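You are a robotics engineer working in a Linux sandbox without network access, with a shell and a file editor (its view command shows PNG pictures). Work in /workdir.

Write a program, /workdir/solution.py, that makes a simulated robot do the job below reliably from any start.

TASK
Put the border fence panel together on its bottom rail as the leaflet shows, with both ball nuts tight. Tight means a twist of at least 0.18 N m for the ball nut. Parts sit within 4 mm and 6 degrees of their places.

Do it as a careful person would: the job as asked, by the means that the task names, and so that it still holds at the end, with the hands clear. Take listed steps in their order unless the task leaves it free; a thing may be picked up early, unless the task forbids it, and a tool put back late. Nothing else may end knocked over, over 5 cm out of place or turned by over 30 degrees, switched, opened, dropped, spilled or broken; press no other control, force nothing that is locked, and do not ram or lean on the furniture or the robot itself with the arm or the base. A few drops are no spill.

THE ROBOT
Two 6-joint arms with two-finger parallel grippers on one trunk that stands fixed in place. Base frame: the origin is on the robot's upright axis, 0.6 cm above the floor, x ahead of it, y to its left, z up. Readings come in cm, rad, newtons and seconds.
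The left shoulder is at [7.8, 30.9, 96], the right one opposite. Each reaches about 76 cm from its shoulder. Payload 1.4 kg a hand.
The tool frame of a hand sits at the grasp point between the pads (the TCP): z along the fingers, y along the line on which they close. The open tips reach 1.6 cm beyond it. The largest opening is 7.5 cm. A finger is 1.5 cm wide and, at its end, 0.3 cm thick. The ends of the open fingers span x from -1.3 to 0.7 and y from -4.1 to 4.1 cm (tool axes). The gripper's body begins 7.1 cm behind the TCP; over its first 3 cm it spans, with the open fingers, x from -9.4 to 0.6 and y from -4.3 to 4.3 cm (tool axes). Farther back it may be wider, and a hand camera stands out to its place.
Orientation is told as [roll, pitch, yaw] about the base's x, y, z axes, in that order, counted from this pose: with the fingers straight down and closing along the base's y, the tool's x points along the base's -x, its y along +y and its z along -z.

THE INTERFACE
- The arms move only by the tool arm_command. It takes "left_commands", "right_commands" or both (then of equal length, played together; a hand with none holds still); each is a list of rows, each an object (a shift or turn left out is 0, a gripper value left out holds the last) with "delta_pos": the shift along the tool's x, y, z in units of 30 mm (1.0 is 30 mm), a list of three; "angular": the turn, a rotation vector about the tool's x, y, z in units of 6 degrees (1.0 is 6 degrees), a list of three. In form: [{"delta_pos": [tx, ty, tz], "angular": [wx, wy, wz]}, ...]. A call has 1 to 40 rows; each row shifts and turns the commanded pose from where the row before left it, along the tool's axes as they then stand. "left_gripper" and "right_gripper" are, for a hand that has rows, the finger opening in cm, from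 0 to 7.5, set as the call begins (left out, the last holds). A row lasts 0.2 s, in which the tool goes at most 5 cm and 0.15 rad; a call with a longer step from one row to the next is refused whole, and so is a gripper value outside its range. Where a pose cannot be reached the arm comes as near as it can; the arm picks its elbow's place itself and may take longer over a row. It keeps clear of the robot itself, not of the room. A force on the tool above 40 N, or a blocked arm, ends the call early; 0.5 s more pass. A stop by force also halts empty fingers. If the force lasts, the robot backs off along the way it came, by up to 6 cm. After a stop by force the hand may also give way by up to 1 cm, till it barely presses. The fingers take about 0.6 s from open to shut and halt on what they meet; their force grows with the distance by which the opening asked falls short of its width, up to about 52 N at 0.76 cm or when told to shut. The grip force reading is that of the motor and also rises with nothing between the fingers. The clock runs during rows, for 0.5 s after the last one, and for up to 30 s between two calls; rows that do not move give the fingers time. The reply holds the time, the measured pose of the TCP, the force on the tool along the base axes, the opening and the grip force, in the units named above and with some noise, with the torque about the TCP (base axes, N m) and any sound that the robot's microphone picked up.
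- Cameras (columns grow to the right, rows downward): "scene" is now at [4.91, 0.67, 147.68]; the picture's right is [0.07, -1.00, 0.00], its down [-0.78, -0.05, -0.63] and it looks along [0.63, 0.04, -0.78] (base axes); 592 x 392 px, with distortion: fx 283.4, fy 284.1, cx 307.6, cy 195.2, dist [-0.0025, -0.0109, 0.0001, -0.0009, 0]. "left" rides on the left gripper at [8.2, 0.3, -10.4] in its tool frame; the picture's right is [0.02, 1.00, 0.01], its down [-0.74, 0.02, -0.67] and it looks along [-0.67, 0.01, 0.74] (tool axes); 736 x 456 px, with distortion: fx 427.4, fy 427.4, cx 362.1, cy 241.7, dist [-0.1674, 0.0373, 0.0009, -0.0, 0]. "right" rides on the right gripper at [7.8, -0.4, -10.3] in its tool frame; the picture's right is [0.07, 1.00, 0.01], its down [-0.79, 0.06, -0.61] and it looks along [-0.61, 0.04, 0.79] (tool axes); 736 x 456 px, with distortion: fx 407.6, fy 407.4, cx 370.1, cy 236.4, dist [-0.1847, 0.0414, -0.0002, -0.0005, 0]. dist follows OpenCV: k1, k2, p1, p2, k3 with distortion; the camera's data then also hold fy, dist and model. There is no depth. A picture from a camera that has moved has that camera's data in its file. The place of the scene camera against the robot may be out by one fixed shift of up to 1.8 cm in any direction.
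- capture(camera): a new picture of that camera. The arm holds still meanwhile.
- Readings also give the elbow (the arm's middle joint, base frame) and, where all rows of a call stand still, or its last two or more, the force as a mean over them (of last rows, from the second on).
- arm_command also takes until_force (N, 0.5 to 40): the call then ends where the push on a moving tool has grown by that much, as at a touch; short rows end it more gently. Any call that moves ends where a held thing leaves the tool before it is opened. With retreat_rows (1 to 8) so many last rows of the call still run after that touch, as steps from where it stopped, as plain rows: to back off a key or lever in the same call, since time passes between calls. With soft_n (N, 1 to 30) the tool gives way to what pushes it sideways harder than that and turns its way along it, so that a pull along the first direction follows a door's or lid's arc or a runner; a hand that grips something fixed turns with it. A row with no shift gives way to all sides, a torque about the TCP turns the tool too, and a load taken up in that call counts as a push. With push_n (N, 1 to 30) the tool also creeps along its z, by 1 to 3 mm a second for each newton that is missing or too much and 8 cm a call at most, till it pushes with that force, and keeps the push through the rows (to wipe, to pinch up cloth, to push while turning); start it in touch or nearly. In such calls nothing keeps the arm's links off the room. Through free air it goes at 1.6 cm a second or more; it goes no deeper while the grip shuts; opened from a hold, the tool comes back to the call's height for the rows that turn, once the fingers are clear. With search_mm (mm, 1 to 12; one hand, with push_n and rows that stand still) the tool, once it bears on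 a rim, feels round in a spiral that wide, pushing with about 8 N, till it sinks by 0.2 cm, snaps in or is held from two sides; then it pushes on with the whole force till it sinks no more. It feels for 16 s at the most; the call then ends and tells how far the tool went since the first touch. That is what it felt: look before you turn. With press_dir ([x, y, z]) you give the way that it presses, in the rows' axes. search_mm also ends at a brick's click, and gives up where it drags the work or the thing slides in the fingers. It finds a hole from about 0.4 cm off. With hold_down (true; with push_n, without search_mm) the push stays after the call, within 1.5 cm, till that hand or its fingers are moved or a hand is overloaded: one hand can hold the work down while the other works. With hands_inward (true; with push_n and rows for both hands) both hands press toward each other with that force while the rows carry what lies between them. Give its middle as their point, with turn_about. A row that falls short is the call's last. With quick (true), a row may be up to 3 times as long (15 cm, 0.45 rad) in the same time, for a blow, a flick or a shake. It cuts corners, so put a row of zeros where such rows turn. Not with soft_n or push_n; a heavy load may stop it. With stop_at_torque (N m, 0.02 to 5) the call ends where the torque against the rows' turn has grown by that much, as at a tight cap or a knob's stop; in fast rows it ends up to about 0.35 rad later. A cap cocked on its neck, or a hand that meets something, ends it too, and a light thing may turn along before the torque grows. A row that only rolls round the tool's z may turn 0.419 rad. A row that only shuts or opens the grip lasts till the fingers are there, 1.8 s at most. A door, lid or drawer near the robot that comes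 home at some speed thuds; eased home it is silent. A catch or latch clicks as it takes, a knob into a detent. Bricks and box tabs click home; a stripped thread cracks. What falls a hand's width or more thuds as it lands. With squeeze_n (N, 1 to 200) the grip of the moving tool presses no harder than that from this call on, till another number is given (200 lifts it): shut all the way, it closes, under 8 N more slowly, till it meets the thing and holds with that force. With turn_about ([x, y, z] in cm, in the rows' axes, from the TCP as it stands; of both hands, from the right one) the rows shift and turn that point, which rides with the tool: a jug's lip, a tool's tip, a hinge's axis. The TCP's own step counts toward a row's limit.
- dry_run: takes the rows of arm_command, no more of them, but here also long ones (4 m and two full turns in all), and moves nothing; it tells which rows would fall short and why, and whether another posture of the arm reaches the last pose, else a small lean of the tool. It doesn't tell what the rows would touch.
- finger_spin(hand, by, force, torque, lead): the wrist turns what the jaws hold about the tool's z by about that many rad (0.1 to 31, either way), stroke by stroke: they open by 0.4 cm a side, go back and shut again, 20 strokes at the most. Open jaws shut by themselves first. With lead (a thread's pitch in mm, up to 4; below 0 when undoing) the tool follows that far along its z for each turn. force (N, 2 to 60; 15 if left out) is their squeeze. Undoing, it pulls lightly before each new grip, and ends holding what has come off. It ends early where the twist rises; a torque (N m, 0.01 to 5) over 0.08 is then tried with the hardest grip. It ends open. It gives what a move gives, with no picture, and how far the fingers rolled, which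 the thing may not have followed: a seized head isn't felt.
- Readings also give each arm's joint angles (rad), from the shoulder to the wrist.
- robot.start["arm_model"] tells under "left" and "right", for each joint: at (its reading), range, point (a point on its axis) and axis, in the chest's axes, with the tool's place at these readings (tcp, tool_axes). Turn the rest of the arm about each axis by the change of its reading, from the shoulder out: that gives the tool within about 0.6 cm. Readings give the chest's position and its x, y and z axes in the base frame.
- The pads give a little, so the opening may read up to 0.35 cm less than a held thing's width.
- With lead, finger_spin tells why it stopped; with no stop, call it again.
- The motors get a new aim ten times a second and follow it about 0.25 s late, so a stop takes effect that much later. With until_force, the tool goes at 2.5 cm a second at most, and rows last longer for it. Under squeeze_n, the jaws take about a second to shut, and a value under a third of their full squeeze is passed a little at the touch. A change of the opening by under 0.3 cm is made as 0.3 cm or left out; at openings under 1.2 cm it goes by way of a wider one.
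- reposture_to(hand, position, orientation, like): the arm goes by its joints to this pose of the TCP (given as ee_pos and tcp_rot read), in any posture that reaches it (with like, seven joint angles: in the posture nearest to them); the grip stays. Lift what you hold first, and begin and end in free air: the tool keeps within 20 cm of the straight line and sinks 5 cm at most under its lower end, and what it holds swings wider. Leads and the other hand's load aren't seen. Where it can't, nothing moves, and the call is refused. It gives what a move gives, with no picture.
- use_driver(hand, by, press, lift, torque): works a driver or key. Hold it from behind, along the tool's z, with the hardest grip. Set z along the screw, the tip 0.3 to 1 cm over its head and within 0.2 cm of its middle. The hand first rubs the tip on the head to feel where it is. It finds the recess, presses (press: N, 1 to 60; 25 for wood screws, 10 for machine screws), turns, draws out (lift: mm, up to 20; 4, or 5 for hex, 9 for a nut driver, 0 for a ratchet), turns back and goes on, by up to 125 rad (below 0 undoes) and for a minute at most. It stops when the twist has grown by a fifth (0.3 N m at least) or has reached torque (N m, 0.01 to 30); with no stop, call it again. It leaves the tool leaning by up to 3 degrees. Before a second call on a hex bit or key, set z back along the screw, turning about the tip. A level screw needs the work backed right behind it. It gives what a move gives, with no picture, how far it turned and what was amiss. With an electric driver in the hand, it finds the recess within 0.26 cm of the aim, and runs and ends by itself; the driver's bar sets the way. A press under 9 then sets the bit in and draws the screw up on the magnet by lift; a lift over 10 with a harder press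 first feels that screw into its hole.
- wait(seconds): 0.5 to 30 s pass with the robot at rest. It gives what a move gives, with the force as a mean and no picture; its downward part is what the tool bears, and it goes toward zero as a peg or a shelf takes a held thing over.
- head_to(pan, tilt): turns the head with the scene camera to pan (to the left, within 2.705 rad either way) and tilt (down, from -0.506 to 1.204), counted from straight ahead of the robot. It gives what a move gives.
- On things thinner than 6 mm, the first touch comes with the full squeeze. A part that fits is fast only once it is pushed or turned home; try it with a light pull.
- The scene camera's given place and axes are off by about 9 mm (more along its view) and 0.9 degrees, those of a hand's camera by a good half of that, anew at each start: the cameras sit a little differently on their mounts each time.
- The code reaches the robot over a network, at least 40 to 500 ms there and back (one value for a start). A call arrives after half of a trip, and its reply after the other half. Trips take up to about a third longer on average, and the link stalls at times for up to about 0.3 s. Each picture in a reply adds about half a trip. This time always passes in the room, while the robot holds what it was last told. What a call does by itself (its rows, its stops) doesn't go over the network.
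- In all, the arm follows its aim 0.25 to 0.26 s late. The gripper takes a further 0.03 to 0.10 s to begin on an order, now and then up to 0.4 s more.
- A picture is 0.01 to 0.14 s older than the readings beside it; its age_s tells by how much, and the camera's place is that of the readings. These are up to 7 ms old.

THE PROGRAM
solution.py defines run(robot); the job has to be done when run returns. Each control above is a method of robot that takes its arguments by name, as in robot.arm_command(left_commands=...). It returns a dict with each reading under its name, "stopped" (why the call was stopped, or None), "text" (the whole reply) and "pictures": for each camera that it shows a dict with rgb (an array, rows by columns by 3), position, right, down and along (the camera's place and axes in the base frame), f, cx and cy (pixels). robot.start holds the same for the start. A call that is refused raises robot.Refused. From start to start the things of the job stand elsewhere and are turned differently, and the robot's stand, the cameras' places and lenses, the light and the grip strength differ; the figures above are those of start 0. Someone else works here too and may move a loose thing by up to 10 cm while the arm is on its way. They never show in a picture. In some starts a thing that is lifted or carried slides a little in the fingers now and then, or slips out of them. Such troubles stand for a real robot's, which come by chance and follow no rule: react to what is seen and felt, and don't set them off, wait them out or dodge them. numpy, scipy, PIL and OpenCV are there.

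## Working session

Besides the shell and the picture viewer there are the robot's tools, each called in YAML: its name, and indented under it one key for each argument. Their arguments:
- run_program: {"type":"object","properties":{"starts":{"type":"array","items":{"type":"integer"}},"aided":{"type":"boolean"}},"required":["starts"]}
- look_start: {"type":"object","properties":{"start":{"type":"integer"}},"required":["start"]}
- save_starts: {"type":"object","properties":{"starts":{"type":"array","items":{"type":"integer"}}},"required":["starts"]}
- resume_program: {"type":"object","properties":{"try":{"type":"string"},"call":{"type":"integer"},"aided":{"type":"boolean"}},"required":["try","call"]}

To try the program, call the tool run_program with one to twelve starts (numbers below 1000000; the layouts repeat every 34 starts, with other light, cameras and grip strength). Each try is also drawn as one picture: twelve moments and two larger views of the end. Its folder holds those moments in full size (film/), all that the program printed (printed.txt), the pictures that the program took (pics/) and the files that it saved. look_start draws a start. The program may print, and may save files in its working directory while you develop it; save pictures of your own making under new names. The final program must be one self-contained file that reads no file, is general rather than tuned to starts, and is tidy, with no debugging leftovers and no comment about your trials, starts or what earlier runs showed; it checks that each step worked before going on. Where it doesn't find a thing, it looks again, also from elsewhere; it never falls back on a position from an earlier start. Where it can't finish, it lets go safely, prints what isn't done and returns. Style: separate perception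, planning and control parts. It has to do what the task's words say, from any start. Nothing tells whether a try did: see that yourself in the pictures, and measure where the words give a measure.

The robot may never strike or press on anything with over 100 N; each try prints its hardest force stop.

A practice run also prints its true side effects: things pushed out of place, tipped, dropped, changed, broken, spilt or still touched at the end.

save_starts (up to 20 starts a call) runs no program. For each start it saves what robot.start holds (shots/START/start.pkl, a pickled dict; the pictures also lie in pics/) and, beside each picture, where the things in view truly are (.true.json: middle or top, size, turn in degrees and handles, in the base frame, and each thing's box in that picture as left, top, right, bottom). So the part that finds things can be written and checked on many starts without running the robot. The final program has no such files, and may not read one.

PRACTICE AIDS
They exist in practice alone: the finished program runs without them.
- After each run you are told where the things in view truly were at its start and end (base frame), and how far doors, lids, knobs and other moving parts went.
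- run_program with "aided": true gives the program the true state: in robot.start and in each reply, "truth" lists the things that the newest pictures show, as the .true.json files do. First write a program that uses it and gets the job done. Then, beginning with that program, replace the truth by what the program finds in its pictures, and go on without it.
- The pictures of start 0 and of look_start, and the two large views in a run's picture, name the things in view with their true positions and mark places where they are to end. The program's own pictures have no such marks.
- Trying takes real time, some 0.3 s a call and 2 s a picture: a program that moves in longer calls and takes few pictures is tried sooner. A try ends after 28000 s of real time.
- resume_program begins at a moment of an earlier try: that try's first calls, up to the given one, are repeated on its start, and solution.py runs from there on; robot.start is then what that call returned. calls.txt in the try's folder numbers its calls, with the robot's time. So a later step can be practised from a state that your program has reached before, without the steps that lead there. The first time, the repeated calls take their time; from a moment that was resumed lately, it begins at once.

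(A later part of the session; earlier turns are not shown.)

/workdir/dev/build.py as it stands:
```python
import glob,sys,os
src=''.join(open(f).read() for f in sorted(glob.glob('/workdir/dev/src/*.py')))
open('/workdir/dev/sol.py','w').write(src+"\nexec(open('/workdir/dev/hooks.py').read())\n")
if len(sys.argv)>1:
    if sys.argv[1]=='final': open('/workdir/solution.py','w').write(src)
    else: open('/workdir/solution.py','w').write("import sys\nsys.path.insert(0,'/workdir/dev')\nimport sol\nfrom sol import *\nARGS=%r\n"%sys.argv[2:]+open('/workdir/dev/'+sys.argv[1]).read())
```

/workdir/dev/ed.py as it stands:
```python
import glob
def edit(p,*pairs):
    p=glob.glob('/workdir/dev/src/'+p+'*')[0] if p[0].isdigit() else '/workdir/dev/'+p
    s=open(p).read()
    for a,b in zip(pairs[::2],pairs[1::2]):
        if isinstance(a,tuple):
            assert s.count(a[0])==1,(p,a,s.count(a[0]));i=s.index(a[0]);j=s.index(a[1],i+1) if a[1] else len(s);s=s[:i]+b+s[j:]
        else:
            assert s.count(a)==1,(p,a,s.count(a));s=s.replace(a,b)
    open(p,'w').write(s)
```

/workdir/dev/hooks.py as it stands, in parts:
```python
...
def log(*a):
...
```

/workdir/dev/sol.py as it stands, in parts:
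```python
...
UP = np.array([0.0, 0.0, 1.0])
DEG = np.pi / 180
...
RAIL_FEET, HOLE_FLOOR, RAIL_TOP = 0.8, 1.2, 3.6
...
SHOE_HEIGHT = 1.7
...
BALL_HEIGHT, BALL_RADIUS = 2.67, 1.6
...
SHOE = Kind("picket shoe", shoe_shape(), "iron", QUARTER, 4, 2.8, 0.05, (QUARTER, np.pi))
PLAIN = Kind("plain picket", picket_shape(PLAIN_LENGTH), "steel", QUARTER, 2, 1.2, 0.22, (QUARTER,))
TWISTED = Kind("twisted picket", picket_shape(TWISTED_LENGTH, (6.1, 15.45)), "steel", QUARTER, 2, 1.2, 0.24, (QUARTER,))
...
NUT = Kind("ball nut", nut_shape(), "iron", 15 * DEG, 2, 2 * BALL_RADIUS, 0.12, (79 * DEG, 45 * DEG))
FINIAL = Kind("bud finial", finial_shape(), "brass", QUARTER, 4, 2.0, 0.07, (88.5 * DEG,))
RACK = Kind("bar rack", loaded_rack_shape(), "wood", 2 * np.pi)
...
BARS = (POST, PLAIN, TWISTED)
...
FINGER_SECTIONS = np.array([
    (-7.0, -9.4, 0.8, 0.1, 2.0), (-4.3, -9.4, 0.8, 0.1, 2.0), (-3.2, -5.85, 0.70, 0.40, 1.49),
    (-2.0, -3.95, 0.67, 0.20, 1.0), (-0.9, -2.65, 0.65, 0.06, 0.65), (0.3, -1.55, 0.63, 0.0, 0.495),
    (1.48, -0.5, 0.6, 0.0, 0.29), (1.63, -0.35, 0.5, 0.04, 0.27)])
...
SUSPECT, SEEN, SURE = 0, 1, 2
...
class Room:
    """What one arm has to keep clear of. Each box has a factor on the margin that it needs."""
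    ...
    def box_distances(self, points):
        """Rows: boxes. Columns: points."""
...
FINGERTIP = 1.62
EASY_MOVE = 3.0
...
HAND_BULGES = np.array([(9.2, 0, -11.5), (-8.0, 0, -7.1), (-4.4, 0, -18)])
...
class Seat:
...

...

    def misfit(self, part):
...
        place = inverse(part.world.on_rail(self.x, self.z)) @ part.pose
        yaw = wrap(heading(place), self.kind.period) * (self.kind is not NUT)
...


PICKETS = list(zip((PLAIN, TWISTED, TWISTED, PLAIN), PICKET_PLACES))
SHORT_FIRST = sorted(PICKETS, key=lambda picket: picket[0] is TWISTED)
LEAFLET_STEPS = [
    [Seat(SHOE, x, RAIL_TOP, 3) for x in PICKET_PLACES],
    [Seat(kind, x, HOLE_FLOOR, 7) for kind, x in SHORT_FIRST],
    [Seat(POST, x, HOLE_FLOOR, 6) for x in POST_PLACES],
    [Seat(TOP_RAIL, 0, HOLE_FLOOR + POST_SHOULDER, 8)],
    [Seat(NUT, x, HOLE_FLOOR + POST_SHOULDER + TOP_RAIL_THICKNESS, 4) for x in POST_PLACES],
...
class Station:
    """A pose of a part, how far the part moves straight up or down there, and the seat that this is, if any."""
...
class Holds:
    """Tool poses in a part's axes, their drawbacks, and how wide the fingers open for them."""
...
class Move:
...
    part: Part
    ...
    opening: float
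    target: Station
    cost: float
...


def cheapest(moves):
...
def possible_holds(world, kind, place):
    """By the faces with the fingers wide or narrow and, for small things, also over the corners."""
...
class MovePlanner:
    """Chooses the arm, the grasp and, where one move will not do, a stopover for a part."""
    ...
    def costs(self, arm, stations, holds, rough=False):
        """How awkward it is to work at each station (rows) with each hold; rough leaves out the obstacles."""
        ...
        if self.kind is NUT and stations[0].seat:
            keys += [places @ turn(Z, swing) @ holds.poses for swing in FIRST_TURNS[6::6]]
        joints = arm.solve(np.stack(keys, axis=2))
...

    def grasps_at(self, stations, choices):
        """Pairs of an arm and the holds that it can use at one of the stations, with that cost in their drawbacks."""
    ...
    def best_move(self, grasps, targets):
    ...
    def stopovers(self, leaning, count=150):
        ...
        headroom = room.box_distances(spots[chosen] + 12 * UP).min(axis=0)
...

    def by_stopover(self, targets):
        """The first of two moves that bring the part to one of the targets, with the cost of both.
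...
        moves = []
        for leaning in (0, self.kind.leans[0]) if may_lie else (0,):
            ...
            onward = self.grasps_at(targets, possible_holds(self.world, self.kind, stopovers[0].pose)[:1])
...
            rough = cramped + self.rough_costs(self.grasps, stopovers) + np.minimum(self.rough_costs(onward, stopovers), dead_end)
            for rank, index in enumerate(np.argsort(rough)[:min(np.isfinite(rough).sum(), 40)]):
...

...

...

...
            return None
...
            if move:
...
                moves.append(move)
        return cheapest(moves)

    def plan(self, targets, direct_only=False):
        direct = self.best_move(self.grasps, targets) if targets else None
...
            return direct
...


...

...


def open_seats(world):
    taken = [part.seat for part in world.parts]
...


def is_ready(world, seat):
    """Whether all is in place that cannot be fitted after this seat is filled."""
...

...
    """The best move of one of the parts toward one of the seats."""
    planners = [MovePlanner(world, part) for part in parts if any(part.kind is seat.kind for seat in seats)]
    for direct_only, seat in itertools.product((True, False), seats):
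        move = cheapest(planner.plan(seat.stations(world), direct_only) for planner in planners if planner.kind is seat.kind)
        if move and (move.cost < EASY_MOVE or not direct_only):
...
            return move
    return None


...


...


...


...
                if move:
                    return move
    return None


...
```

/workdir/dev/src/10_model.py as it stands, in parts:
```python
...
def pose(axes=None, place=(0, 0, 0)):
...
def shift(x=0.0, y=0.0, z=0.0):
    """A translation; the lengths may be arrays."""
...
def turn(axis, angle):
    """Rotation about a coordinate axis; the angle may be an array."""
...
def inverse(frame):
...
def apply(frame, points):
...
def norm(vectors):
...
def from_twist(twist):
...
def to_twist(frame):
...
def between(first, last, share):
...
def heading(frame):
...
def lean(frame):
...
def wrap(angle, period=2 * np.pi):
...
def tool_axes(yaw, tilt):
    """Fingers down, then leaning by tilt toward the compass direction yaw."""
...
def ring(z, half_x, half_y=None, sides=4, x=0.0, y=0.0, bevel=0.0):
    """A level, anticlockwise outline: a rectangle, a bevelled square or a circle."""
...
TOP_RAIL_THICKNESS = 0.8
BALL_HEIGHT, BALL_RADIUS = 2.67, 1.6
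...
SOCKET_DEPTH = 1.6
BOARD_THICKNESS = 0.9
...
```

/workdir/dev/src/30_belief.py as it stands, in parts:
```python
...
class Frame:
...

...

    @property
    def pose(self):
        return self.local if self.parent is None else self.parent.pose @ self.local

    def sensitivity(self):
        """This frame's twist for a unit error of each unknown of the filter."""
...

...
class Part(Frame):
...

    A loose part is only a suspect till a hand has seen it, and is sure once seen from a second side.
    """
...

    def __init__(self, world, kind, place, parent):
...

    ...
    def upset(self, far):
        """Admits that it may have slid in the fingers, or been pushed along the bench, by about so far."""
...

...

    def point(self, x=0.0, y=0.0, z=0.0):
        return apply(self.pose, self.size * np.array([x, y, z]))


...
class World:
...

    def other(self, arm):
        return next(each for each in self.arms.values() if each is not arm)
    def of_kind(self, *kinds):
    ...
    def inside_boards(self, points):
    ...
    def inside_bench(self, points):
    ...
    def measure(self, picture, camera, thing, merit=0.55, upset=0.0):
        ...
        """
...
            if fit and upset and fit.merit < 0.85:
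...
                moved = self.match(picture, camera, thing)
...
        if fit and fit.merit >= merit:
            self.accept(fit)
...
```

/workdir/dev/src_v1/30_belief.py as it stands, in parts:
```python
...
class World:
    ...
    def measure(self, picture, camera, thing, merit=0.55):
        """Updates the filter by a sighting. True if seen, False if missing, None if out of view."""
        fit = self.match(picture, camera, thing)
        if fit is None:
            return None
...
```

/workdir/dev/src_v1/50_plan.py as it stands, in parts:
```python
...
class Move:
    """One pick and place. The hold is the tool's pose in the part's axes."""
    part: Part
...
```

View /workdir/tmp/a.png

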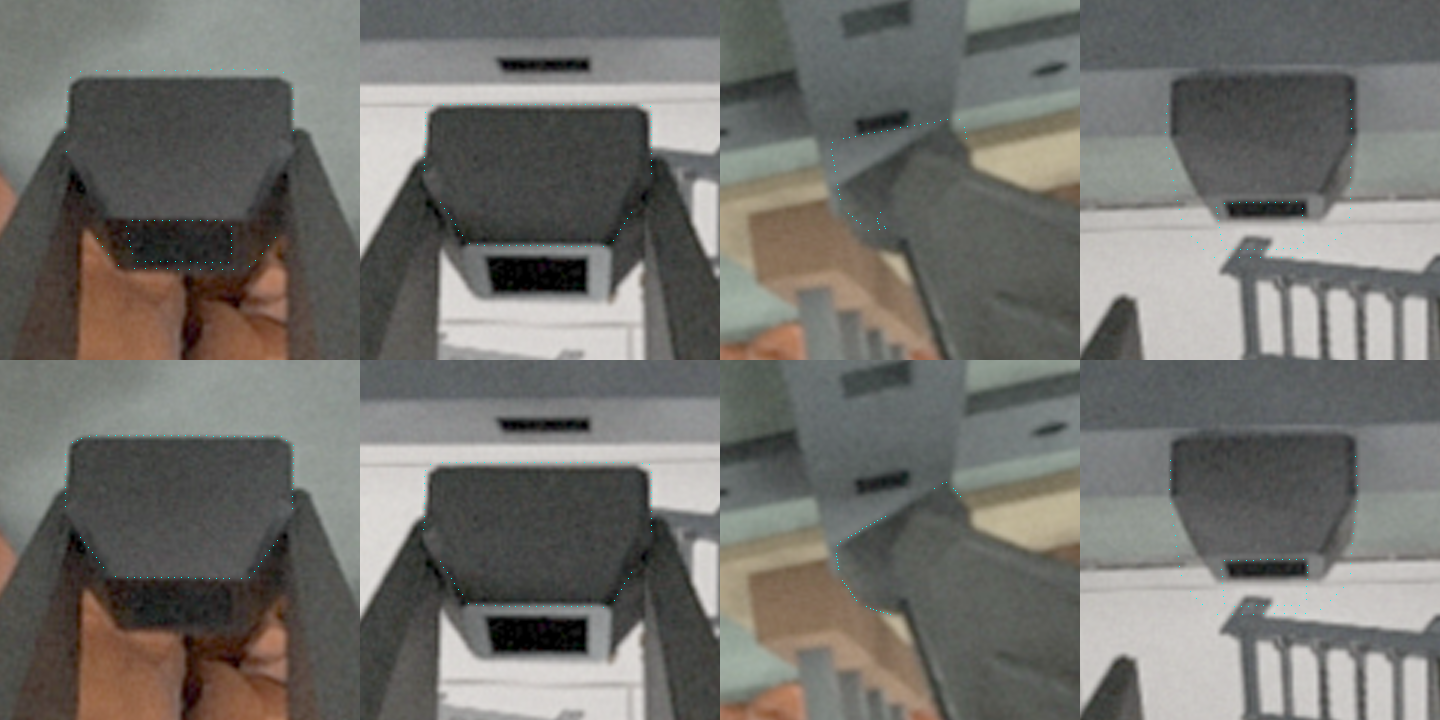

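```bash
cd /workdir/dev; python3 - <<'E'
from ed import edit
edit('10','''BALL_HEIGHT, BALL_RADIUS = 2.67, 1.6
''','''BALL_HEIGHT, BALL_RADIUS = 2.67, 1.6
THREAD_LEAD = 0.125 / (2 * np.pi)
''')
edit('30',
('''        fit = self.match(picture, camera, thing)
        if fit and upset''','''        if fit and fit.merit >= merit'''),
'''        fit, kept = self.match(picture, camera, thing), self.covariance.copy()
        for share, gain in ((0.25, 0.06), (1, 0.12)):
            if fit and upset and fit.merit < 0.85:
                thing.upset(share * upset)
                moved = self.match(picture, camera, thing)
                if moved and moved.shown > 0.6 * fit.shown and moved.merit > max(0.62, fit.merit + gain):
                    fit, kept = moved, self.covariance.copy()
        self.covariance = kept
''',
'''    A loose part is only a suspect till a hand has seen it, and is sure once seen from a second side.
    """
''','''    A loose part is only a suspect till a hand has seen it, and is sure once seen from a second side.
    """
    is_tight = False
''',
'''    def point(self, x=0.0''','''    def come_to_rest(self, place):
        """It has sunk to the height and the lean of this pose, about where it was."""
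        middle = shift(*self.centre)
        offset = to_twist(inverse(middle) @ self.pose @ inverse(place) @ middle)
        resting = middle @ from_twist(offset * (1, 1, 0, 0, 0, 1)) @ inverse(middle) @ place
        self.local = inverse(self.parent.pose) @ resting
        self.upset(0.3 * abs(offset[Z]))

    def point(self, x=0.0''',
'''    def other(self, arm):''','''    @property
    def load(self):
        return next((part for part in self.parts if part.is_held), None)

    def other(self, arm):''')
edit('52',
('''    def misfit(self, part):''','''PICKETS = list'''),
'''    def height_of(self, part):
        return apply(inverse(part.world.on_rail(self.x, self.z)), part.point())[Z]

    def misfit(self, part):
        """How far a part is off this seat, as a share of what will do. A nut sits higher till it is tight."""
        place = inverse(part.world.on_rail(self.x, self.z)) @ part.pose
        yaw = wrap(heading(place), self.kind.period) * (self.kind is not NUT)
        play = 0.3 + 0.03 * max(self.z - RAIL_TOP, 0)
        rise = 1.4 if self.kind is NUT and not part.is_tight else 0.3
        return max(norm(place[:2, 3]) / play, abs(place[2, 3]) / rise, lean(place) / (5 * DEG), abs(yaw) / (8 * DEG))


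''',
'''    """One pick and place. The hold is the tool's pose in the part's axes."""''',
'''    """One pick and place or, with no opening, one drag. The hold is the tool's pose in the part's axes.
    The part is bound for one of the seats, now or by further moves; with none it is only put aside."""''',
'''    target: Station
    cost: float
''','''    target: Station
    cost: float
    seats: tuple = ()
''',
'''STROKE_STEP, STROKE_OPENING = 0.12, 5.2''','''STROKE_STEP, STROKE_OPENING = 0.135, 5.2
FIRST_TURNS = -np.arange(0, 1.21, 0.1)''',
'''for swing in (-0.6, -1.2)]''','''for swing in FIRST_TURNS[6::6]]''',
'''        return [Station(place, 3.0) for place in places[chosen]], 0.5 * np.maximum(11 - headroom, 0)
''','''        cramped = 0.5 * np.maximum(11 - headroom, 0)
        for other in world.parts:
            if kind in BARS and other.is_loose and other is not self.part:
                cramped += 0.5 * np.maximum(14 + 12 * (other.kind is SHOE) - norm((spots[chosen] - other.centre)[:, :2]), 0)
        return [Station(place, 3.0) for place in places[chosen]], cramped
''',
'''        A small thing that lies may be laid down again, another way round."""
        may_lie = self.kind in (NUT, FINIAL, SHOE) and lean(self.part.pose) > 0.5
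''','''        A thing that lies may be laid down again, another way round."""
        may_lie = self.kind.leans and (self.part.is_held or lean(self.part.pose) > 0.5)
''',
'''            dead_end = (15 + 5 * leaning) * bool(targets)
''','''            dead_end = 15 * bool(targets) + 5 * leaning
''',
'''    def plan(self, targets, direct_only=False):''','''    def slides(self):
        """Stations to which the part can slide straight, touching nothing and crossing no board's edge."""
        world, room = self.world, Room(self.world, None, [self.part], partner=False)
        steps = turn(Z, np.arange(36) * 10 * DEG + heading(world.of_kind(RACK)[0].pose))[:, None, :3, 0] * np.arange(19)[:, None]
        points = self.part.centre + steps + 0.5 * UP
        to_things = room.box_distances(points.reshape(-1, 3))[~room.is_flat].min(axis=0).reshape(points.shape[:2])
        to_edges = world.inside_boards(points) * np.sign(world.inside_boards(self.part.centre))
        gaps = np.minimum([to_things, to_edges, world.inside_bench(points)], 2.0)
        is_free = np.logical_and.accumulate((gaps > gaps[..., :1] - 0.15).all(axis=0), axis=1)
        return [Station(shift(*step) @ self.part.pose, 3.0) for step in steps[:, 3::3][is_free[:, 3::3]]]

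    def hooks(self, count=2500):
        """Holds that put the shut fingertips into a shoe's hole, steeply enough to pull it along."""
        yaws, tilts, rolls = np.random.default_rng().uniform((-np.pi, -0.6, -1.5), (np.pi, 1.15, 1.5), (count, 3)).T
        axes = tool_axes(yaws, tilts) @ turn(Z, rolls)
        tip, shank = (ring(z, (front - back) / 2, outer, x=(front + back) / 2) @ axes[:, Z, :3].T
                      for z, back, front, _, outer in FINGER_SECTIONS[[-1, 4]])
        hole = self.part.centre + UP * (SHOE_HEIGHT * self.world.size / 2 - 0.3)
        tools = shift(*hole) @ shift(z=tip.mean(axis=0) - tip.min(axis=0)) @ axes @ shift(z=-FINGERTIP)
        slope = shank.min(axis=0) - tip.min(axis=0)
        return Holds(inverse(self.part.pose) @ tools[slope > 0.9], 3 * np.maximum(1.6 - slope[slope > 0.9], 0), 0.0)

    def by_dragging(self):
        """A move that slides a shoe to where the fingers can get round it."""
        if self.kind is not SHOE or self.part.is_held:
            return None
        hooks, ends = self.grasps_at([Station(self.part.pose, 2.0)], [self.hooks()]), self.slides()
        choices, moves = possible_holds(self.world, SHOE, self.part.pose)[1:], []
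        for index in np.random.default_rng().permutation(len(ends)):
            move = self.best_move(hooks, [ends[index]]) if len(moves) < 40 else None
            if move:
                on_way = [Station(between(self.part.pose, move.target.pose, share), 0.0) for share in np.linspace(0, 1, 8)]
                move.cost += self.costs(move.arm, on_way, Holds(move.hold[None], np.zeros(1), 0.0)).max()
                onward = [np.exp(-holds.drawbacks).sum() for _, holds in self.grasps_at([move.target], choices)]
                move.cost += 0.1 * norm(move.target.pose[:3, 3] - self.part.point())
                move.cost += 8 - np.log(sum(onward)) if onward else np.inf
                moves.append(move)
        return cheapest(moves)

    def plan(self, targets, direct_only=False):''',
'''        if not self.grasps or direct_only or (direct and direct.cost < EASY_MOVE):
            return direct
        return cheapest([direct, self.by_stopover(targets)])
''','''        if direct_only or (direct and direct.cost < EASY_MOVE):
            return direct
        return cheapest([direct, self.grasps and self.by_stopover(targets)]) or self.by_dragging()
''')
edit('53',('''        if move and (move.cost < EASY_MOVE or not direct_only):''',None),
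'''        if move and (move.cost < EASY_MOVE or not direct_only):
            move.seats = seats
            return move
    return None


def ready_steps(world):
    """The leaflet's steps, each cut down to the seats that can be filled now."""
    steps = [[seat for seat in step if seat in open_seats(world) and is_ready(world, seat)] for step in LEAFLET_STEPS]
    return [seats for seats in steps if seats]


def is_on_panel(part):
    along, across, height = apply(inverse(part.world.rail.pose), part.centre) / part.size
    return abs(along) < 17 and abs(across) < 3 and height > RAIL_TOP


def seat_or_put_aside(world, seats, part):
    return plan_for(world, seats, [part]) or MovePlanner(world, part).plan([])


def clear_the_way(world, wanted, loose):
    """A move that puts aside something which keeps the hands from a wanted part."""
    for part in wanted:
        near = [other for other in loose if other.kind not in (part.kind, PLAIN, TWISTED)
                and norm((other.centre - part.centre)[:2]) < 18]
        for blockers in [*itertools.combinations(near, 1), *itertools.combinations(near, 2)][:8]:
            planner = MovePlanner(world, part, blockers)
            if planner.grasps or planner.by_dragging():
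                move = cheapest(MovePlanner(world, blocker).plan([]) for blocker in blockers)
                if move:
                    return move
    return None


def next_move(world, may_skip):
    """The next move for an empty hand, or None. A later step of the leaflet is taken up only if skipping is allowed."""
    loose = [part for part in world.parts if part.is_loose and part.certainty == SURE and part.setbacks < MOST_SETBACKS]
    steps = ready_steps(world)
    move = cheapest(seat_or_put_aside(world, steps[0], part) for part in loose if is_on_panel(part))
    for seats in steps[:None if may_skip else 1]:
        wanted = [part for part in loose if any(part.kind is seat.kind for seat in seats)]
        move = move or plan_for(world, seats, wanted) or clear_the_way(world, wanted, loose)
    return move
''','''def open_seats(world):''','''MOST_SETBACKS = 7


def open_seats(world):''','''def plan_for(world, seats, parts, without=()):''','''def plan_for(world, seats, parts):''','''MovePlanner(world, part, without) for''','''MovePlanner(world, part) for''')
E
python3 build.py; cat f3.py
```

```text
# which shoes/finials can be grasped, with and without posts
import sys
from sol import *
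for st in map(int,sys.argv[1:]):
    w=world_of(st);out=[];rack=w.of_kind(RACK)[0]
    for p in w.of_kind(SHOE,FINIAL):
        f=lambda wo:min([h.drawbacks[0] for a,h in MovePlanner(w,p,wo).grasps],default=np.inf)
        others=w.of_kind(p.kind)+(w.of_kind(*BARS,SHOE,TOP_RAIL) if p.kind is FINIAL else []);c=f(others)
        if c>3: out.append('%s %s r%.0f: %.1f, no posts %.1f, no bars %.1f'%(p.kind.name[-6:],apply(inverse(rack.pose),p.centre).round(1),min(norm(p.centre[:2]-(6,30*s)) for s in(1,-1)),c,f(others+w.of_kind(POST)),f(others+w.of_kind(*BARS))))
    print(st,' | '.join(out),flush=True)
```

```bash
cd /workdir/dev; wc -l src/*; cat src/10_model.py
```

```text
   454 src/10_model.py
   270 src/20_outline.py
   456 src/30_belief.py
   345 src/40_finder.py
   145 src/50_plan.py
   334 src/52_moves.py
    71 src/53_order.py
   144 src/55_views.py
   203 src/60_driver.py
    79 src/65_eyes.py
   232 src/70_skills.py
   100 src/80_job.py
  2833 total
"""Puts the border fence panel together on its bottom rail.

Model:       geometry helpers, the arms' kinematics and the shapes of the kit.
Perception:  outlines are fitted to pictures; one Kalman filter holds every
             part's pose together with the arms' and cameras' errors.
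Planning:    grasps, view points and collision-free paths.
Control:     arm motion, the skills (pick, align, insert, screw) and the job.

Lengths are in cm and angles in rad. Poses are 4 x 4 matrices; a twist is
[shift, turn] in the axes of the frame that it moves.
"""
import contextlib
import functools
import itertools
from dataclasses import dataclass

import cv2
import numpy as np
from scipy.spatial.distance import cdist
from scipy.spatial.transform import Rotation

# =============================================================================
# Model: geometry
# =============================================================================

X, Y, Z = 0, 1, 2
UP = np.array([0.0, 0.0, 1.0])
DEG = np.pi / 180
QUARTER = np.pi / 2


def pose(axes=None, place=(0, 0, 0)):
    result = np.eye(4)
    if axes is not None:
        result[:3, :3] = axes
    result[:3, 3] = place
    return result


def shift(x=0.0, y=0.0, z=0.0):
    """A translation; the lengths may be arrays."""
    place = np.stack(np.broadcast_arrays(x, y, z), axis=-1)
    result = np.tile(np.eye(4), place.shape[:-1] + (1, 1))
    result[..., :3, 3] = place
    return result


def turn(axis, angle):
    """Rotation about a coordinate axis; the angle may be an array."""
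    i, j = (axis + 1) % 3, (axis + 2) % 3
    result = np.zeros(np.shape(angle) + (4, 4))
    result[..., axis, axis] = result[..., 3, 3] = 1
    result[..., i, i] = result[..., j, j] = np.cos(angle)
    result[..., j, i] = np.sin(angle)
    result[..., i, j] = -result[..., j, i]
    return result


def inverse(frame):
    return np.linalg.inv(frame)


def apply(frame, points):
    return np.asarray(points, float) @ frame[:3, :3].T + frame[:3, 3]


def norm(vectors):
    return np.linalg.norm(vectors, axis=-1)


def unit(vectors):
    return vectors / (norm(vectors)[..., None] + 1e-12)


def from_twist(twist):
    return pose(cv2.Rodrigues(np.asarray(twist[3:6], float))[0], twist[:3])


def to_twist(frame):
    return np.r_[frame[:3, 3], Rotation.from_matrix(frame[:3, :3]).as_rotvec()]


def adjoint(frame):
    """Carries a twist from the axes of a frame to those of its parent."""
    result = np.zeros((6, 6))
    result[:3, :3] = result[3:, 3:] = frame[:3, :3]
    result[:3, 3:] = np.cross(frame[:3, 3], frame[:3, :3].T).T
    return result


def between(first, last, share):
    return first @ from_twist(share * to_twist(inverse(first) @ last))


def heading(frame):
    return np.arctan2(frame[1, 0], frame[0, 0])


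def lean(frame):
    return np.arccos(np.clip(frame[2, 2], -1, 1))


def wrap(angle, period=2 * np.pi):
    return (angle + period / 2) % period - period / 2


# =============================================================================
# Model: arm kinematics, from the arm's foot at shoulder height
# =============================================================================

SIDES = {"left": 1, "right": -1}
JOINT_AXES = (Z, Y, Y, Y, Z, X)
LINK_STEPS = np.array([(0, 0, 0), (2, 0, 0), (0, 0, 26.4), (24.5, 0, 6), (7.4, 0, 0), (0, 0, 0)])
FULL_SPAN, STRAIGHT_ELBOW = 51.6, -1.33
FLANGE = pose([[0, 0, 1], [0, 1, 0], [-1, 0, 0]], (16.63, 0, -4.4))
JOINT_LOW = np.array([-2.2, -1.536, -1.536, -1.536, -1.45, -2.059])
JOINT_HIGH = np.array([2.2, 2.059, 1.483, 1.536, 1.45, 2.059])
FINGERS_DOWN = np.diag([-1.0, 1.0, -1.0, 1.0])
LINK_MASSES = np.array([0, 1.5, 1.0, 0.45, 0.4, 0.7])
LINK_CENTRES = np.array([(0, 0, 0), (0, 0, 13), (12, 0, 5), (5, 0, 2), (2, 0, 0), (8, 0, -1)], float)


def tool_axes(yaw, tilt):
    """Fingers down, then leaning by tilt toward the compass direction yaw."""
    return turn(Z, yaw) @ turn(Y, -np.asarray(tilt)) @ FINGERS_DOWN


def link_frames(joints):
    """The six links and the tool, for one or many sets of joint angles."""
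    frames = []
    for k, axis in enumerate(JOINT_AXES):
        step = turn(axis, joints[..., k])
        step[..., :3, 3] = LINK_STEPS[k]
        frames.append(frames[-1] @ step if frames else step)
    return np.stack(frames + [frames[-1] @ FLANGE], axis=-3)


def forward(joints):
    return link_frames(joints)[..., 6, :, :]


def solve_joints(tool):
    """Elbow-up joint angles for one or many tool poses; NaN if out of reach."""
    upper, fore = LINK_STEPS[2, 2], norm(LINK_STEPS[3])
    wrist = tool @ inverse(FLANGE)
    yaw = np.arctan2(wrist[..., 1, 3], wrist[..., 0, 3])
    wrist = turn(Z, -yaw) @ wrist
    side = np.arcsin(np.clip(wrist[..., 1, 0], -1, 1))
    pitch = np.arctan2(-wrist[..., 2, 0], wrist[..., 0, 0])
    out = wrist[..., 0, 3] - LINK_STEPS[1, 0] - LINK_STEPS[4, 0] * np.cos(pitch)
    rise = wrist[..., 2, 3] + LINK_STEPS[4, 0] * np.sin(pitch)
    span = np.hypot(out, rise)
    with np.errstate(invalid="ignore"):
        at_shoulder = np.arccos((upper ** 2 + span ** 2 - fore ** 2) / (2 * upper * span))
        at_elbow = np.arccos((upper ** 2 + fore ** 2 - span ** 2) / (2 * upper * fore))
    shoulder = QUARTER - np.arctan2(rise, out) - at_shoulder
    elbow = QUARTER + np.arctan2(LINK_STEPS[3, 2], LINK_STEPS[3, 0]) - at_elbow
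    rest = turn(Z, -side) @ turn(Y, -pitch) @ wrist
    roll = np.arctan2(rest[..., 2, 1], rest[..., 1, 1])
    return np.stack([yaw, shoulder, elbow, pitch - shoulder - elbow, side, roll], axis=-1)


def joint_room(joints):
    """Distance to the nearest joint limit or to the stretched elbow."""
    room = np.minimum(joints - JOINT_LOW, JOINT_HIGH - joints).min(axis=-1)
    return np.nan_to_num(np.minimum(room, (joints[..., 2] + 1.2) / 3), nan=-1.0)


def joint_twists(frames, seen_from):
    """Columns: the twist of a frame for a unit turn of each joint."""
    local = inverse(seen_from) @ frames[:6]
    axes = local[range(6), :3, JOINT_AXES]
    return np.vstack([np.cross(local[:, :3, 3], axes).T, axes.T])


def gravity_torques(joints):
    frames = link_frames(joints)[..., :6, :, :]
    origins = frames[..., :3, 3]
    centres = np.einsum("...kij,kj->...ki", frames[..., :3, :3], LINK_CENTRES) + origins
    torques = []
    for k, axis in enumerate(JOINT_AXES):
        lever = np.einsum("k,...ki->...i", LINK_MASSES[k:], centres[..., k:, :] - origins[..., k:k + 1, :])
        along = frames[..., k, :3, axis]
        torques.append(0.0981 * (along[..., 1] * lever[..., 0] - along[..., 0] * lever[..., 1]))
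    return np.stack(torques, axis=-1)


# =============================================================================
# Model: shapes
# =============================================================================

SLAB_NORMALS = unit(np.array([v for v in itertools.product((1, 0, -1), repeat=3) if v > (0, 0, 0)], float))


def ring(z, half_x, half_y=None, sides=4, x=0.0, y=0.0, bevel=0.0):
    """A level, anticlockwise outline: a rectangle, a bevelled square or a circle."""
    if bevel:
        cut = 1 - bevel
        corners = np.array([(1, -cut), (1, cut), (cut, 1), (-cut, 1), (-1, cut), (-1, -cut), (-cut, -1), (cut, -1)])
    elif sides == 4:
        corners = np.array([(1, -1), (1, 1), (-1, 1), (-1, -1)])
    else:
        angles = np.arange(sides) * 2 * np.pi / sides
        corners = np.c_[np.cos(angles), np.sin(angles)]
    return np.c_[corners * (half_x, half_y or half_x) + (x, y), np.full(len(corners), z)]


class Shape:
    """A union of roughly convex solids, with the edges that a camera can see. If it is motley,
    its solids differ in colour and show against each other."""

    def __init__(self, is_motley=False):
        self.is_motley, self.solids = is_motley, []
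        self.ends = np.zeros((0, 2, 3))
        self.normals = np.zeros((0, 2, 3))
        self.owner = np.zeros(0, int)
        self.is_rim = np.zeros(0, bool)

    def _add_edges(self, starts, stops, first, second, is_rim=False):
        count = starts.size // 3
        self.ends = np.r_[self.ends, np.stack([starts, stops], -2).reshape(-1, 2, 3)]
        self.normals = np.r_[self.normals, np.stack([first, second], -2).reshape(-1, 2, 3)]
        self.owner = np.r_[self.owner, np.full(count, len(self.solids) - 1)]
        self.is_rim = np.r_[self.is_rim, np.full(count, is_rim)]

    def skin(self, rings, foot=True, head=True, outline=True):
        """Adds the solid through the rings; foot and head tell if its end edges show."""
        rings = np.array(rings)
        self.solids.append(rings.reshape(-1, 3))
        if outline:
            following = np.roll(rings, -1, axis=1)
            walls = unit(np.cross(following[1:] - rings[:-1], rings[1:] - following[:-1]))
            cap = np.tile(UP, (1, rings.shape[1], 1))
            faces = np.r_[-cap, walls, cap]
            levels = slice(0 if foot else 1, None if head else -1)
            self._add_edges(rings[levels], following[levels], faces[:-1][levels], faces[1:][levels])
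            self._add_edges(rings[:-1], rings[1:], walls, np.roll(walls, 1, axis=1))
        return self

    def solid(self, levels, foot=True, head=True, outline=True, **section):
        return self.skin([ring(*level, **section) for level in levels], foot, head, outline)

    def hole(self, z, half, facing=1, **section):
        """Adds the rim of a hole in the solid added last."""
        rim = ring(z, half, **section)
        following = np.roll(rim, -1, axis=0)
        outward = unit(rim + following - 2 * rim.mean(axis=0))
        self._add_edges(rim, following, np.tile(facing * UP, (len(rim), 1)), outward, True)
        return self

    def _spread_inside(self, count):
        """Points well inside the solids that lie far from each other."""
        random, pool = np.random.default_rng(0), []
        for solid in self.solids:
            ends = solid[random.integers(len(solid), size=(2, 200))]
            points, middle = ends[0] + random.uniform(size=(200, 1)) * (ends[1] - ends[0]), solid.mean(axis=0)
            pool.append(middle + (points - middle) * np.maximum(0.6, 1 - 3 / np.ptp(solid, axis=0)))
        pool = np.concatenate(pool)
        chosen = [pool[norm(pool - self.centre).argmin()]]
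        while len(chosen) < count:
            chosen.append(pool[cdist(pool, chosen).min(axis=1).argmax()])
        return np.array(chosen)

    def finish(self):
        reach = [points @ SLAB_NORMALS.T for points in self.solids]
        self.slabs = np.array([(r.min(axis=0), r.max(axis=0)) for r in reach])
        self.boxes = np.array([(points.min(axis=0), points.max(axis=0)) for points in self.solids])
        low, high = self.boxes[:, 0].min(axis=0), self.boxes[:, 1].max(axis=0)
        self.centre, self.extent = (low + high) / 2, high - low
        self.core = self._spread_inside(14)
        return self


RAIL_FEET, HOLE_FLOOR, RAIL_TOP = 0.8, 1.2, 3.6
PICKET_PLACES, POST_PLACES = (-8.4, -2.8, 2.8, 8.4), (-14.0, 14.0)
SHOE_HEIGHT = 1.7
PLAIN_LENGTH, TWISTED_LENGTH = 19.5, 21.5
POST_SHOULDER, POST_LENGTH = 16.0, 18.0
TOP_RAIL_THICKNESS = 0.8
BALL_HEIGHT, BALL_RADIUS = 2.67, 1.6
THREAD_LEAD = 0.125 / (2 * np.pi)
SOCKET_DEPTH = 1.6
BOARD_THICKNESS = 0.9
RACK_FLOOR, RACK_TOP, RACK_DEPTH = 1.2, 3.9, 9.5
RACK_POSTS, RACK_PICKETS = (-4.0, 4.0), (-8.7, -2.9, 2.9, 8.7)


def bottom_rail_shape():
    shape = Shape().solid([(RAIL_FEET, 16, 1.6), (RAIL_TOP, 16, 1.6)], foot=False)
    for x in PICKET_PLACES:
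        shape.hole(RAIL_TOP, 0.65, x=x)
    for x in POST_PLACES:
        shape.hole(RAIL_TOP, 1.05, x=x)
    for x in POST_PLACES:
        shape.solid([(0, 2, 6.5), (RAIL_FEET, 2, 6.5)], x=x)
    return shape.finish()


def top_rail_shape():
    shape = Shape().solid([(0, 15.5, 1.25), (TOP_RAIL_THICKNESS, 15.5, 1.25)])
    for z, facing in ((TOP_RAIL_THICKNESS, 1), (0, -1)):
        for x in PICKET_PLACES:
            shape.hole(z, 0.72, facing, x=x)
        for x in POST_PLACES:
            shape.hole(z, 0.5, facing, x=x, sides=16)
    return shape.finish()


def shoe_shape():
    shape = Shape().solid([(0, 1.4), (0.9, 1.4), (SHOE_HEIGHT, 0.9)], bevel=0.13)
    return shape.hole(SHOE_HEIGHT, 0.65).hole(0, 0.65, -1).finish()


def picket_shape(length, twist=None):
    """A square bar; between the two heights of a twist it makes one whole turn."""
    foot, head = [(0, 0.42), (0.18, 0.6)], [(length - 0.18, 0.6), (length, 0.42)]
    if twist is None:
        return Shape().solid(foot + head, bevel=0.1).finish()
    low, high = twist
    shape = Shape().solid(foot + [(low, 0.6)], head=False, bevel=0.1).solid([(high, 0.6)] + head, foot=False, bevel=0.1)
    rings = [apply(turn(Z, 2 * np.pi * share), ring(low + share * (high - low), 0.6, bevel=0.1))
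             for share in np.linspace(0, 1, 33)]
    shape.skin(rings, foot=False, head=False)
    shape.normals[(np.ptp(shape.ends[..., 2], axis=1) == 0) & (shape.owner == 2)] = 0
    return shape.finish()


def post_shape():
    shape = Shape().solid([(0, 1.0), (POST_SHOULDER, 1.0)], bevel=0.13)
    stud = [(POST_SHOULDER, 0.38), (POST_LENGTH - 0.1, 0.38), (POST_LENGTH, 0.3)]
    return shape.solid(stud, foot=False, sides=16).finish()


def nut_shape():
    angles = np.linspace(-0.9, 1.5, 16)
    ball = zip(BALL_HEIGHT + BALL_RADIUS * np.sin(angles), BALL_RADIUS * np.cos(angles))
    shape = Shape().solid([(0, 1.1), (1.35, 1.1)], sides=28).hole(0, 0.4, -1, sides=12)
    return shape.solid(ball, sides=28).finish()


def finial_shape():
    collar = [(2.45, 0.42), (2.8, 0.8), (3.05, 0.45)]
    bud = [(3.1, 0.45), (3.5, 0.94), (3.8, 1.07), (4.2, 1.1), (4.6, 0.95), (5.2, 0.7), (6.0, 0.22)]
    return Shape().solid([(0, 1.0), (2.0, 1.0)]).solid(collar, sides=16).solid(bud, sides=24).finish()


def board_shape(reach=(13.2, 13.8, 13.2, 13.8), is_rack=False):
    """A board that reaches so far toward +x, +y, -x and -y. The rack has two blocks in which the
    bars stand, the pickets' toward +y. Its depth varies, so of its board only the sides are fitted."""
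    right, back, left, front = reach
    levels = [(z, (right + left) / 2, (back + front) / 2) for z in (0, BOARD_THICKNESS)]
    shape = Shape(is_motley=True).solid(levels, x=(right - left) / 2, y=(back - front) / 2)
    if is_rack:
        shape.normals[np.ptp(shape.ends[..., 0], axis=1) > 0] = 0
        for y, halves in ((0, (7.0, 1.9)), (RACK_DEPTH, (11.6, 1.5))):
            shape.solid([(BOARD_THICKNESS, *halves), (RACK_TOP, *halves)], foot=False, y=y)
    return shape.finish()


def loaded_rack_shape():
    """The rack as it is first looked for: with the outlines of the bars that stand in it."""
    shape = board_shape((13.15, 13.0, 13.15, 12.0), is_rack=True)
    for x in RACK_POSTS:
        shape.solid([(RACK_TOP, 1.0), (RACK_FLOOR + POST_SHOULDER, 1.0)], foot=False, x=x, bevel=0.13)
    for x in RACK_PICKETS:
        shape.solid([(RACK_TOP, 0.6), (RACK_FLOOR + PLAIN_LENGTH, 0.6)], foot=False, head=False, x=x, y=RACK_DEPTH)
    return shape


def leaflet_shape():
    """A card that leans back, toward +y, in three strips."""
    shape, edges = Shape(), [ring(24.6 * share, 20.0, 0.05, y=13.5 * share) for share in (0, 0.25, 0.6, 1)]
    for k in range(3):
        shape.skin(edges[k:k + 2], foot=k == 0, head=k == 2)
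    return shape.finish()


@dataclass(frozen=True, eq=False)
class Kind:
    """A sort of thing: how it looks, its turning symmetry, how many the kit has, its width in
    the grip, its mass in kg, and the leans in which it can lie besides standing upright."""
    name: str
    shape: Shape
    material: str
    period: float
    count: int = 1
    width: float = 0.0
    mass: float = 0.0
    leans: tuple = ()

    @functools.lru_cache(maxsize=64)
    def resting(self, leaning, size):
        """The pose in which it rests with this lean, with its middle over the origin."""
        turned = turn(Y, leaning)
        lowest = min(apply(turned, solid)[:, 2].min() for solid in self.shape.solids)
        return shift(*-size * np.r_[apply(turned, self.shape.centre)[:2], lowest]) @ turned


BOTTOM_RAIL = Kind("bottom rail", bottom_rail_shape(), "steel", np.pi)
SHOE = Kind("picket shoe", shoe_shape(), "iron", QUARTER, 4, 2.8, 0.05, (QUARTER, np.pi))
PLAIN = Kind("plain picket", picket_shape(PLAIN_LENGTH), "steel", QUARTER, 2, 1.2, 0.22, (QUARTER,))
TWISTED = Kind("twisted picket", picket_shape(TWISTED_LENGTH, (6.1, 15.45)), "steel", QUARTER, 2, 1.2, 0.24, (QUARTER,))
POST = Kind("end post", post_shape(), "steel", QUARTER, 2, 2.0, 0.15, (QUARTER,))
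TOP_RAIL = Kind("punched top rail", top_rail_shape(), "steel", np.pi, 1, 2.5, 0.4)
NUT = Kind("ball nut", nut_shape(), "iron", 15 * DEG, 2, 2 * BALL_RADIUS, 0.12, (79 * DEG, 45 * DEG))
FINIAL = Kind("bud finial", finial_shape(), "brass", QUARTER, 4, 2.0, 0.07, (88.5 * DEG,))
RACK = Kind("bar rack", loaded_rack_shape(), "wood", 2 * np.pi)
BOARD = Kind("board", board_shape(), "wood", 2 * np.pi)
LEAFLET = Kind("leaflet", leaflet_shape(), "paper", 2 * np.pi)
BARS = (POST, PLAIN, TWISTED)
FIXTURES = (BOTTOM_RAIL, LEAFLET, RACK, BOARD)
LOOSE_KINDS = (*BARS, TOP_RAIL, SHOE, NUT, FINIAL)

# Sections of a finger: z, back x, front x, inner and outer y from the opening.
FINGER_SECTIONS = np.array([
    (-7.0, -9.4, 0.8, 0.1, 2.0), (-4.3, -9.4, 0.8, 0.1, 2.0), (-3.2, -5.85, 0.70, 0.40, 1.49),
    (-2.0, -3.95, 0.67, 0.20, 1.0), (-0.9, -2.65, 0.65, 0.06, 0.65), (0.3, -1.55, 0.63, 0.0, 0.495),
    (1.48, -0.5, 0.6, 0.0, 0.29), (1.63, -0.35, 0.5, 0.04, 0.27)])
FULL_OPENING, PALM = 7.5, -5.7


def hand_shape(opening):
    """The fingers, whose ends have an outline, and the body behind them."""
    shape = Shape()
    for side in (1, -1):
        rings = [ring(z, (front - back) / 2, (outer - inner) / 2, x=(front + back) / 2,
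                      y=side * (opening + inner + outer) / 2) for z, back, front, inner, outer in FINGER_SECTIONS]
        shape.skin(rings[4:], foot=False).skin(rings[2:5], foot=False, head=False).skin(rings[:3], outline=False)
    return shape.solid([(-9, 5.1, 4.4), (PALM, 5.1, 4.4)], outline=False, x=-4.3).finish()


def hand_spheres(opening, camera):
    """Rows of x, y, z and radius that cover the gripper and its camera, in tool axes."""
    spheres = []
    for z in (1.4, 0.7, 0.0, -0.9, -1.9, -3.0, -4.8):
        back, front, inner, outer = (np.interp(z, FINGER_SECTIONS[:, 0], c) for c in FINGER_SECTIONS[:, 1:].T)
        radius = outer / 2
        for x in np.linspace(back + radius, front - radius, max(2, round((front - back) / (0.6 + radius)))):
            spheres += [(x, side * (opening / 2 + radius), z, radius) for side in (1, -1)]
    spheres += [(x, y, -7.1, 1.6) for x in np.linspace(-8, -0.8, 4) for y in (-3.0, 0, 3.0)]
    spheres += [(-8.0, 0, -9.4, 1.8)] + [(-4.4, 0, z, 3.2) for z in (-11, -14.5, -18)]
    housing = camera[:3, 3] - 1.6 * camera[:3, 2]
    spheres += [(*point, 0.8) for point in np.linspace((-1, 0, -12.5), housing, 8)[:-1]]
    return np.array(spheres + [(*housing, 1.9)])


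# The plate on which the arms stand, and the mast of the head.
ROBOT_BODY = Shape().solid([(70, 17, 42), (90, 17, 42)], x=-3).solid([(90, 9.5, 12), (140, 9.5, 12)], x=-2.5).finish()

# Link number, then x, y, z and radius in that link's axes.
LINK_SPHERES = np.array(
    [(1, 0, 0, z, 4.2) for z in (7, 14, 21, 27)] + [(2, x, 0, 6, 3.8) for x in (2, 8, 13.5, 19, 24.5)]
    + [(3, 3.0, 0, 4.5, 4.0), (3, 7.4, 0, 5.2, 3.6), (3, 7.4, 0, 7.5, 3.6)])
```

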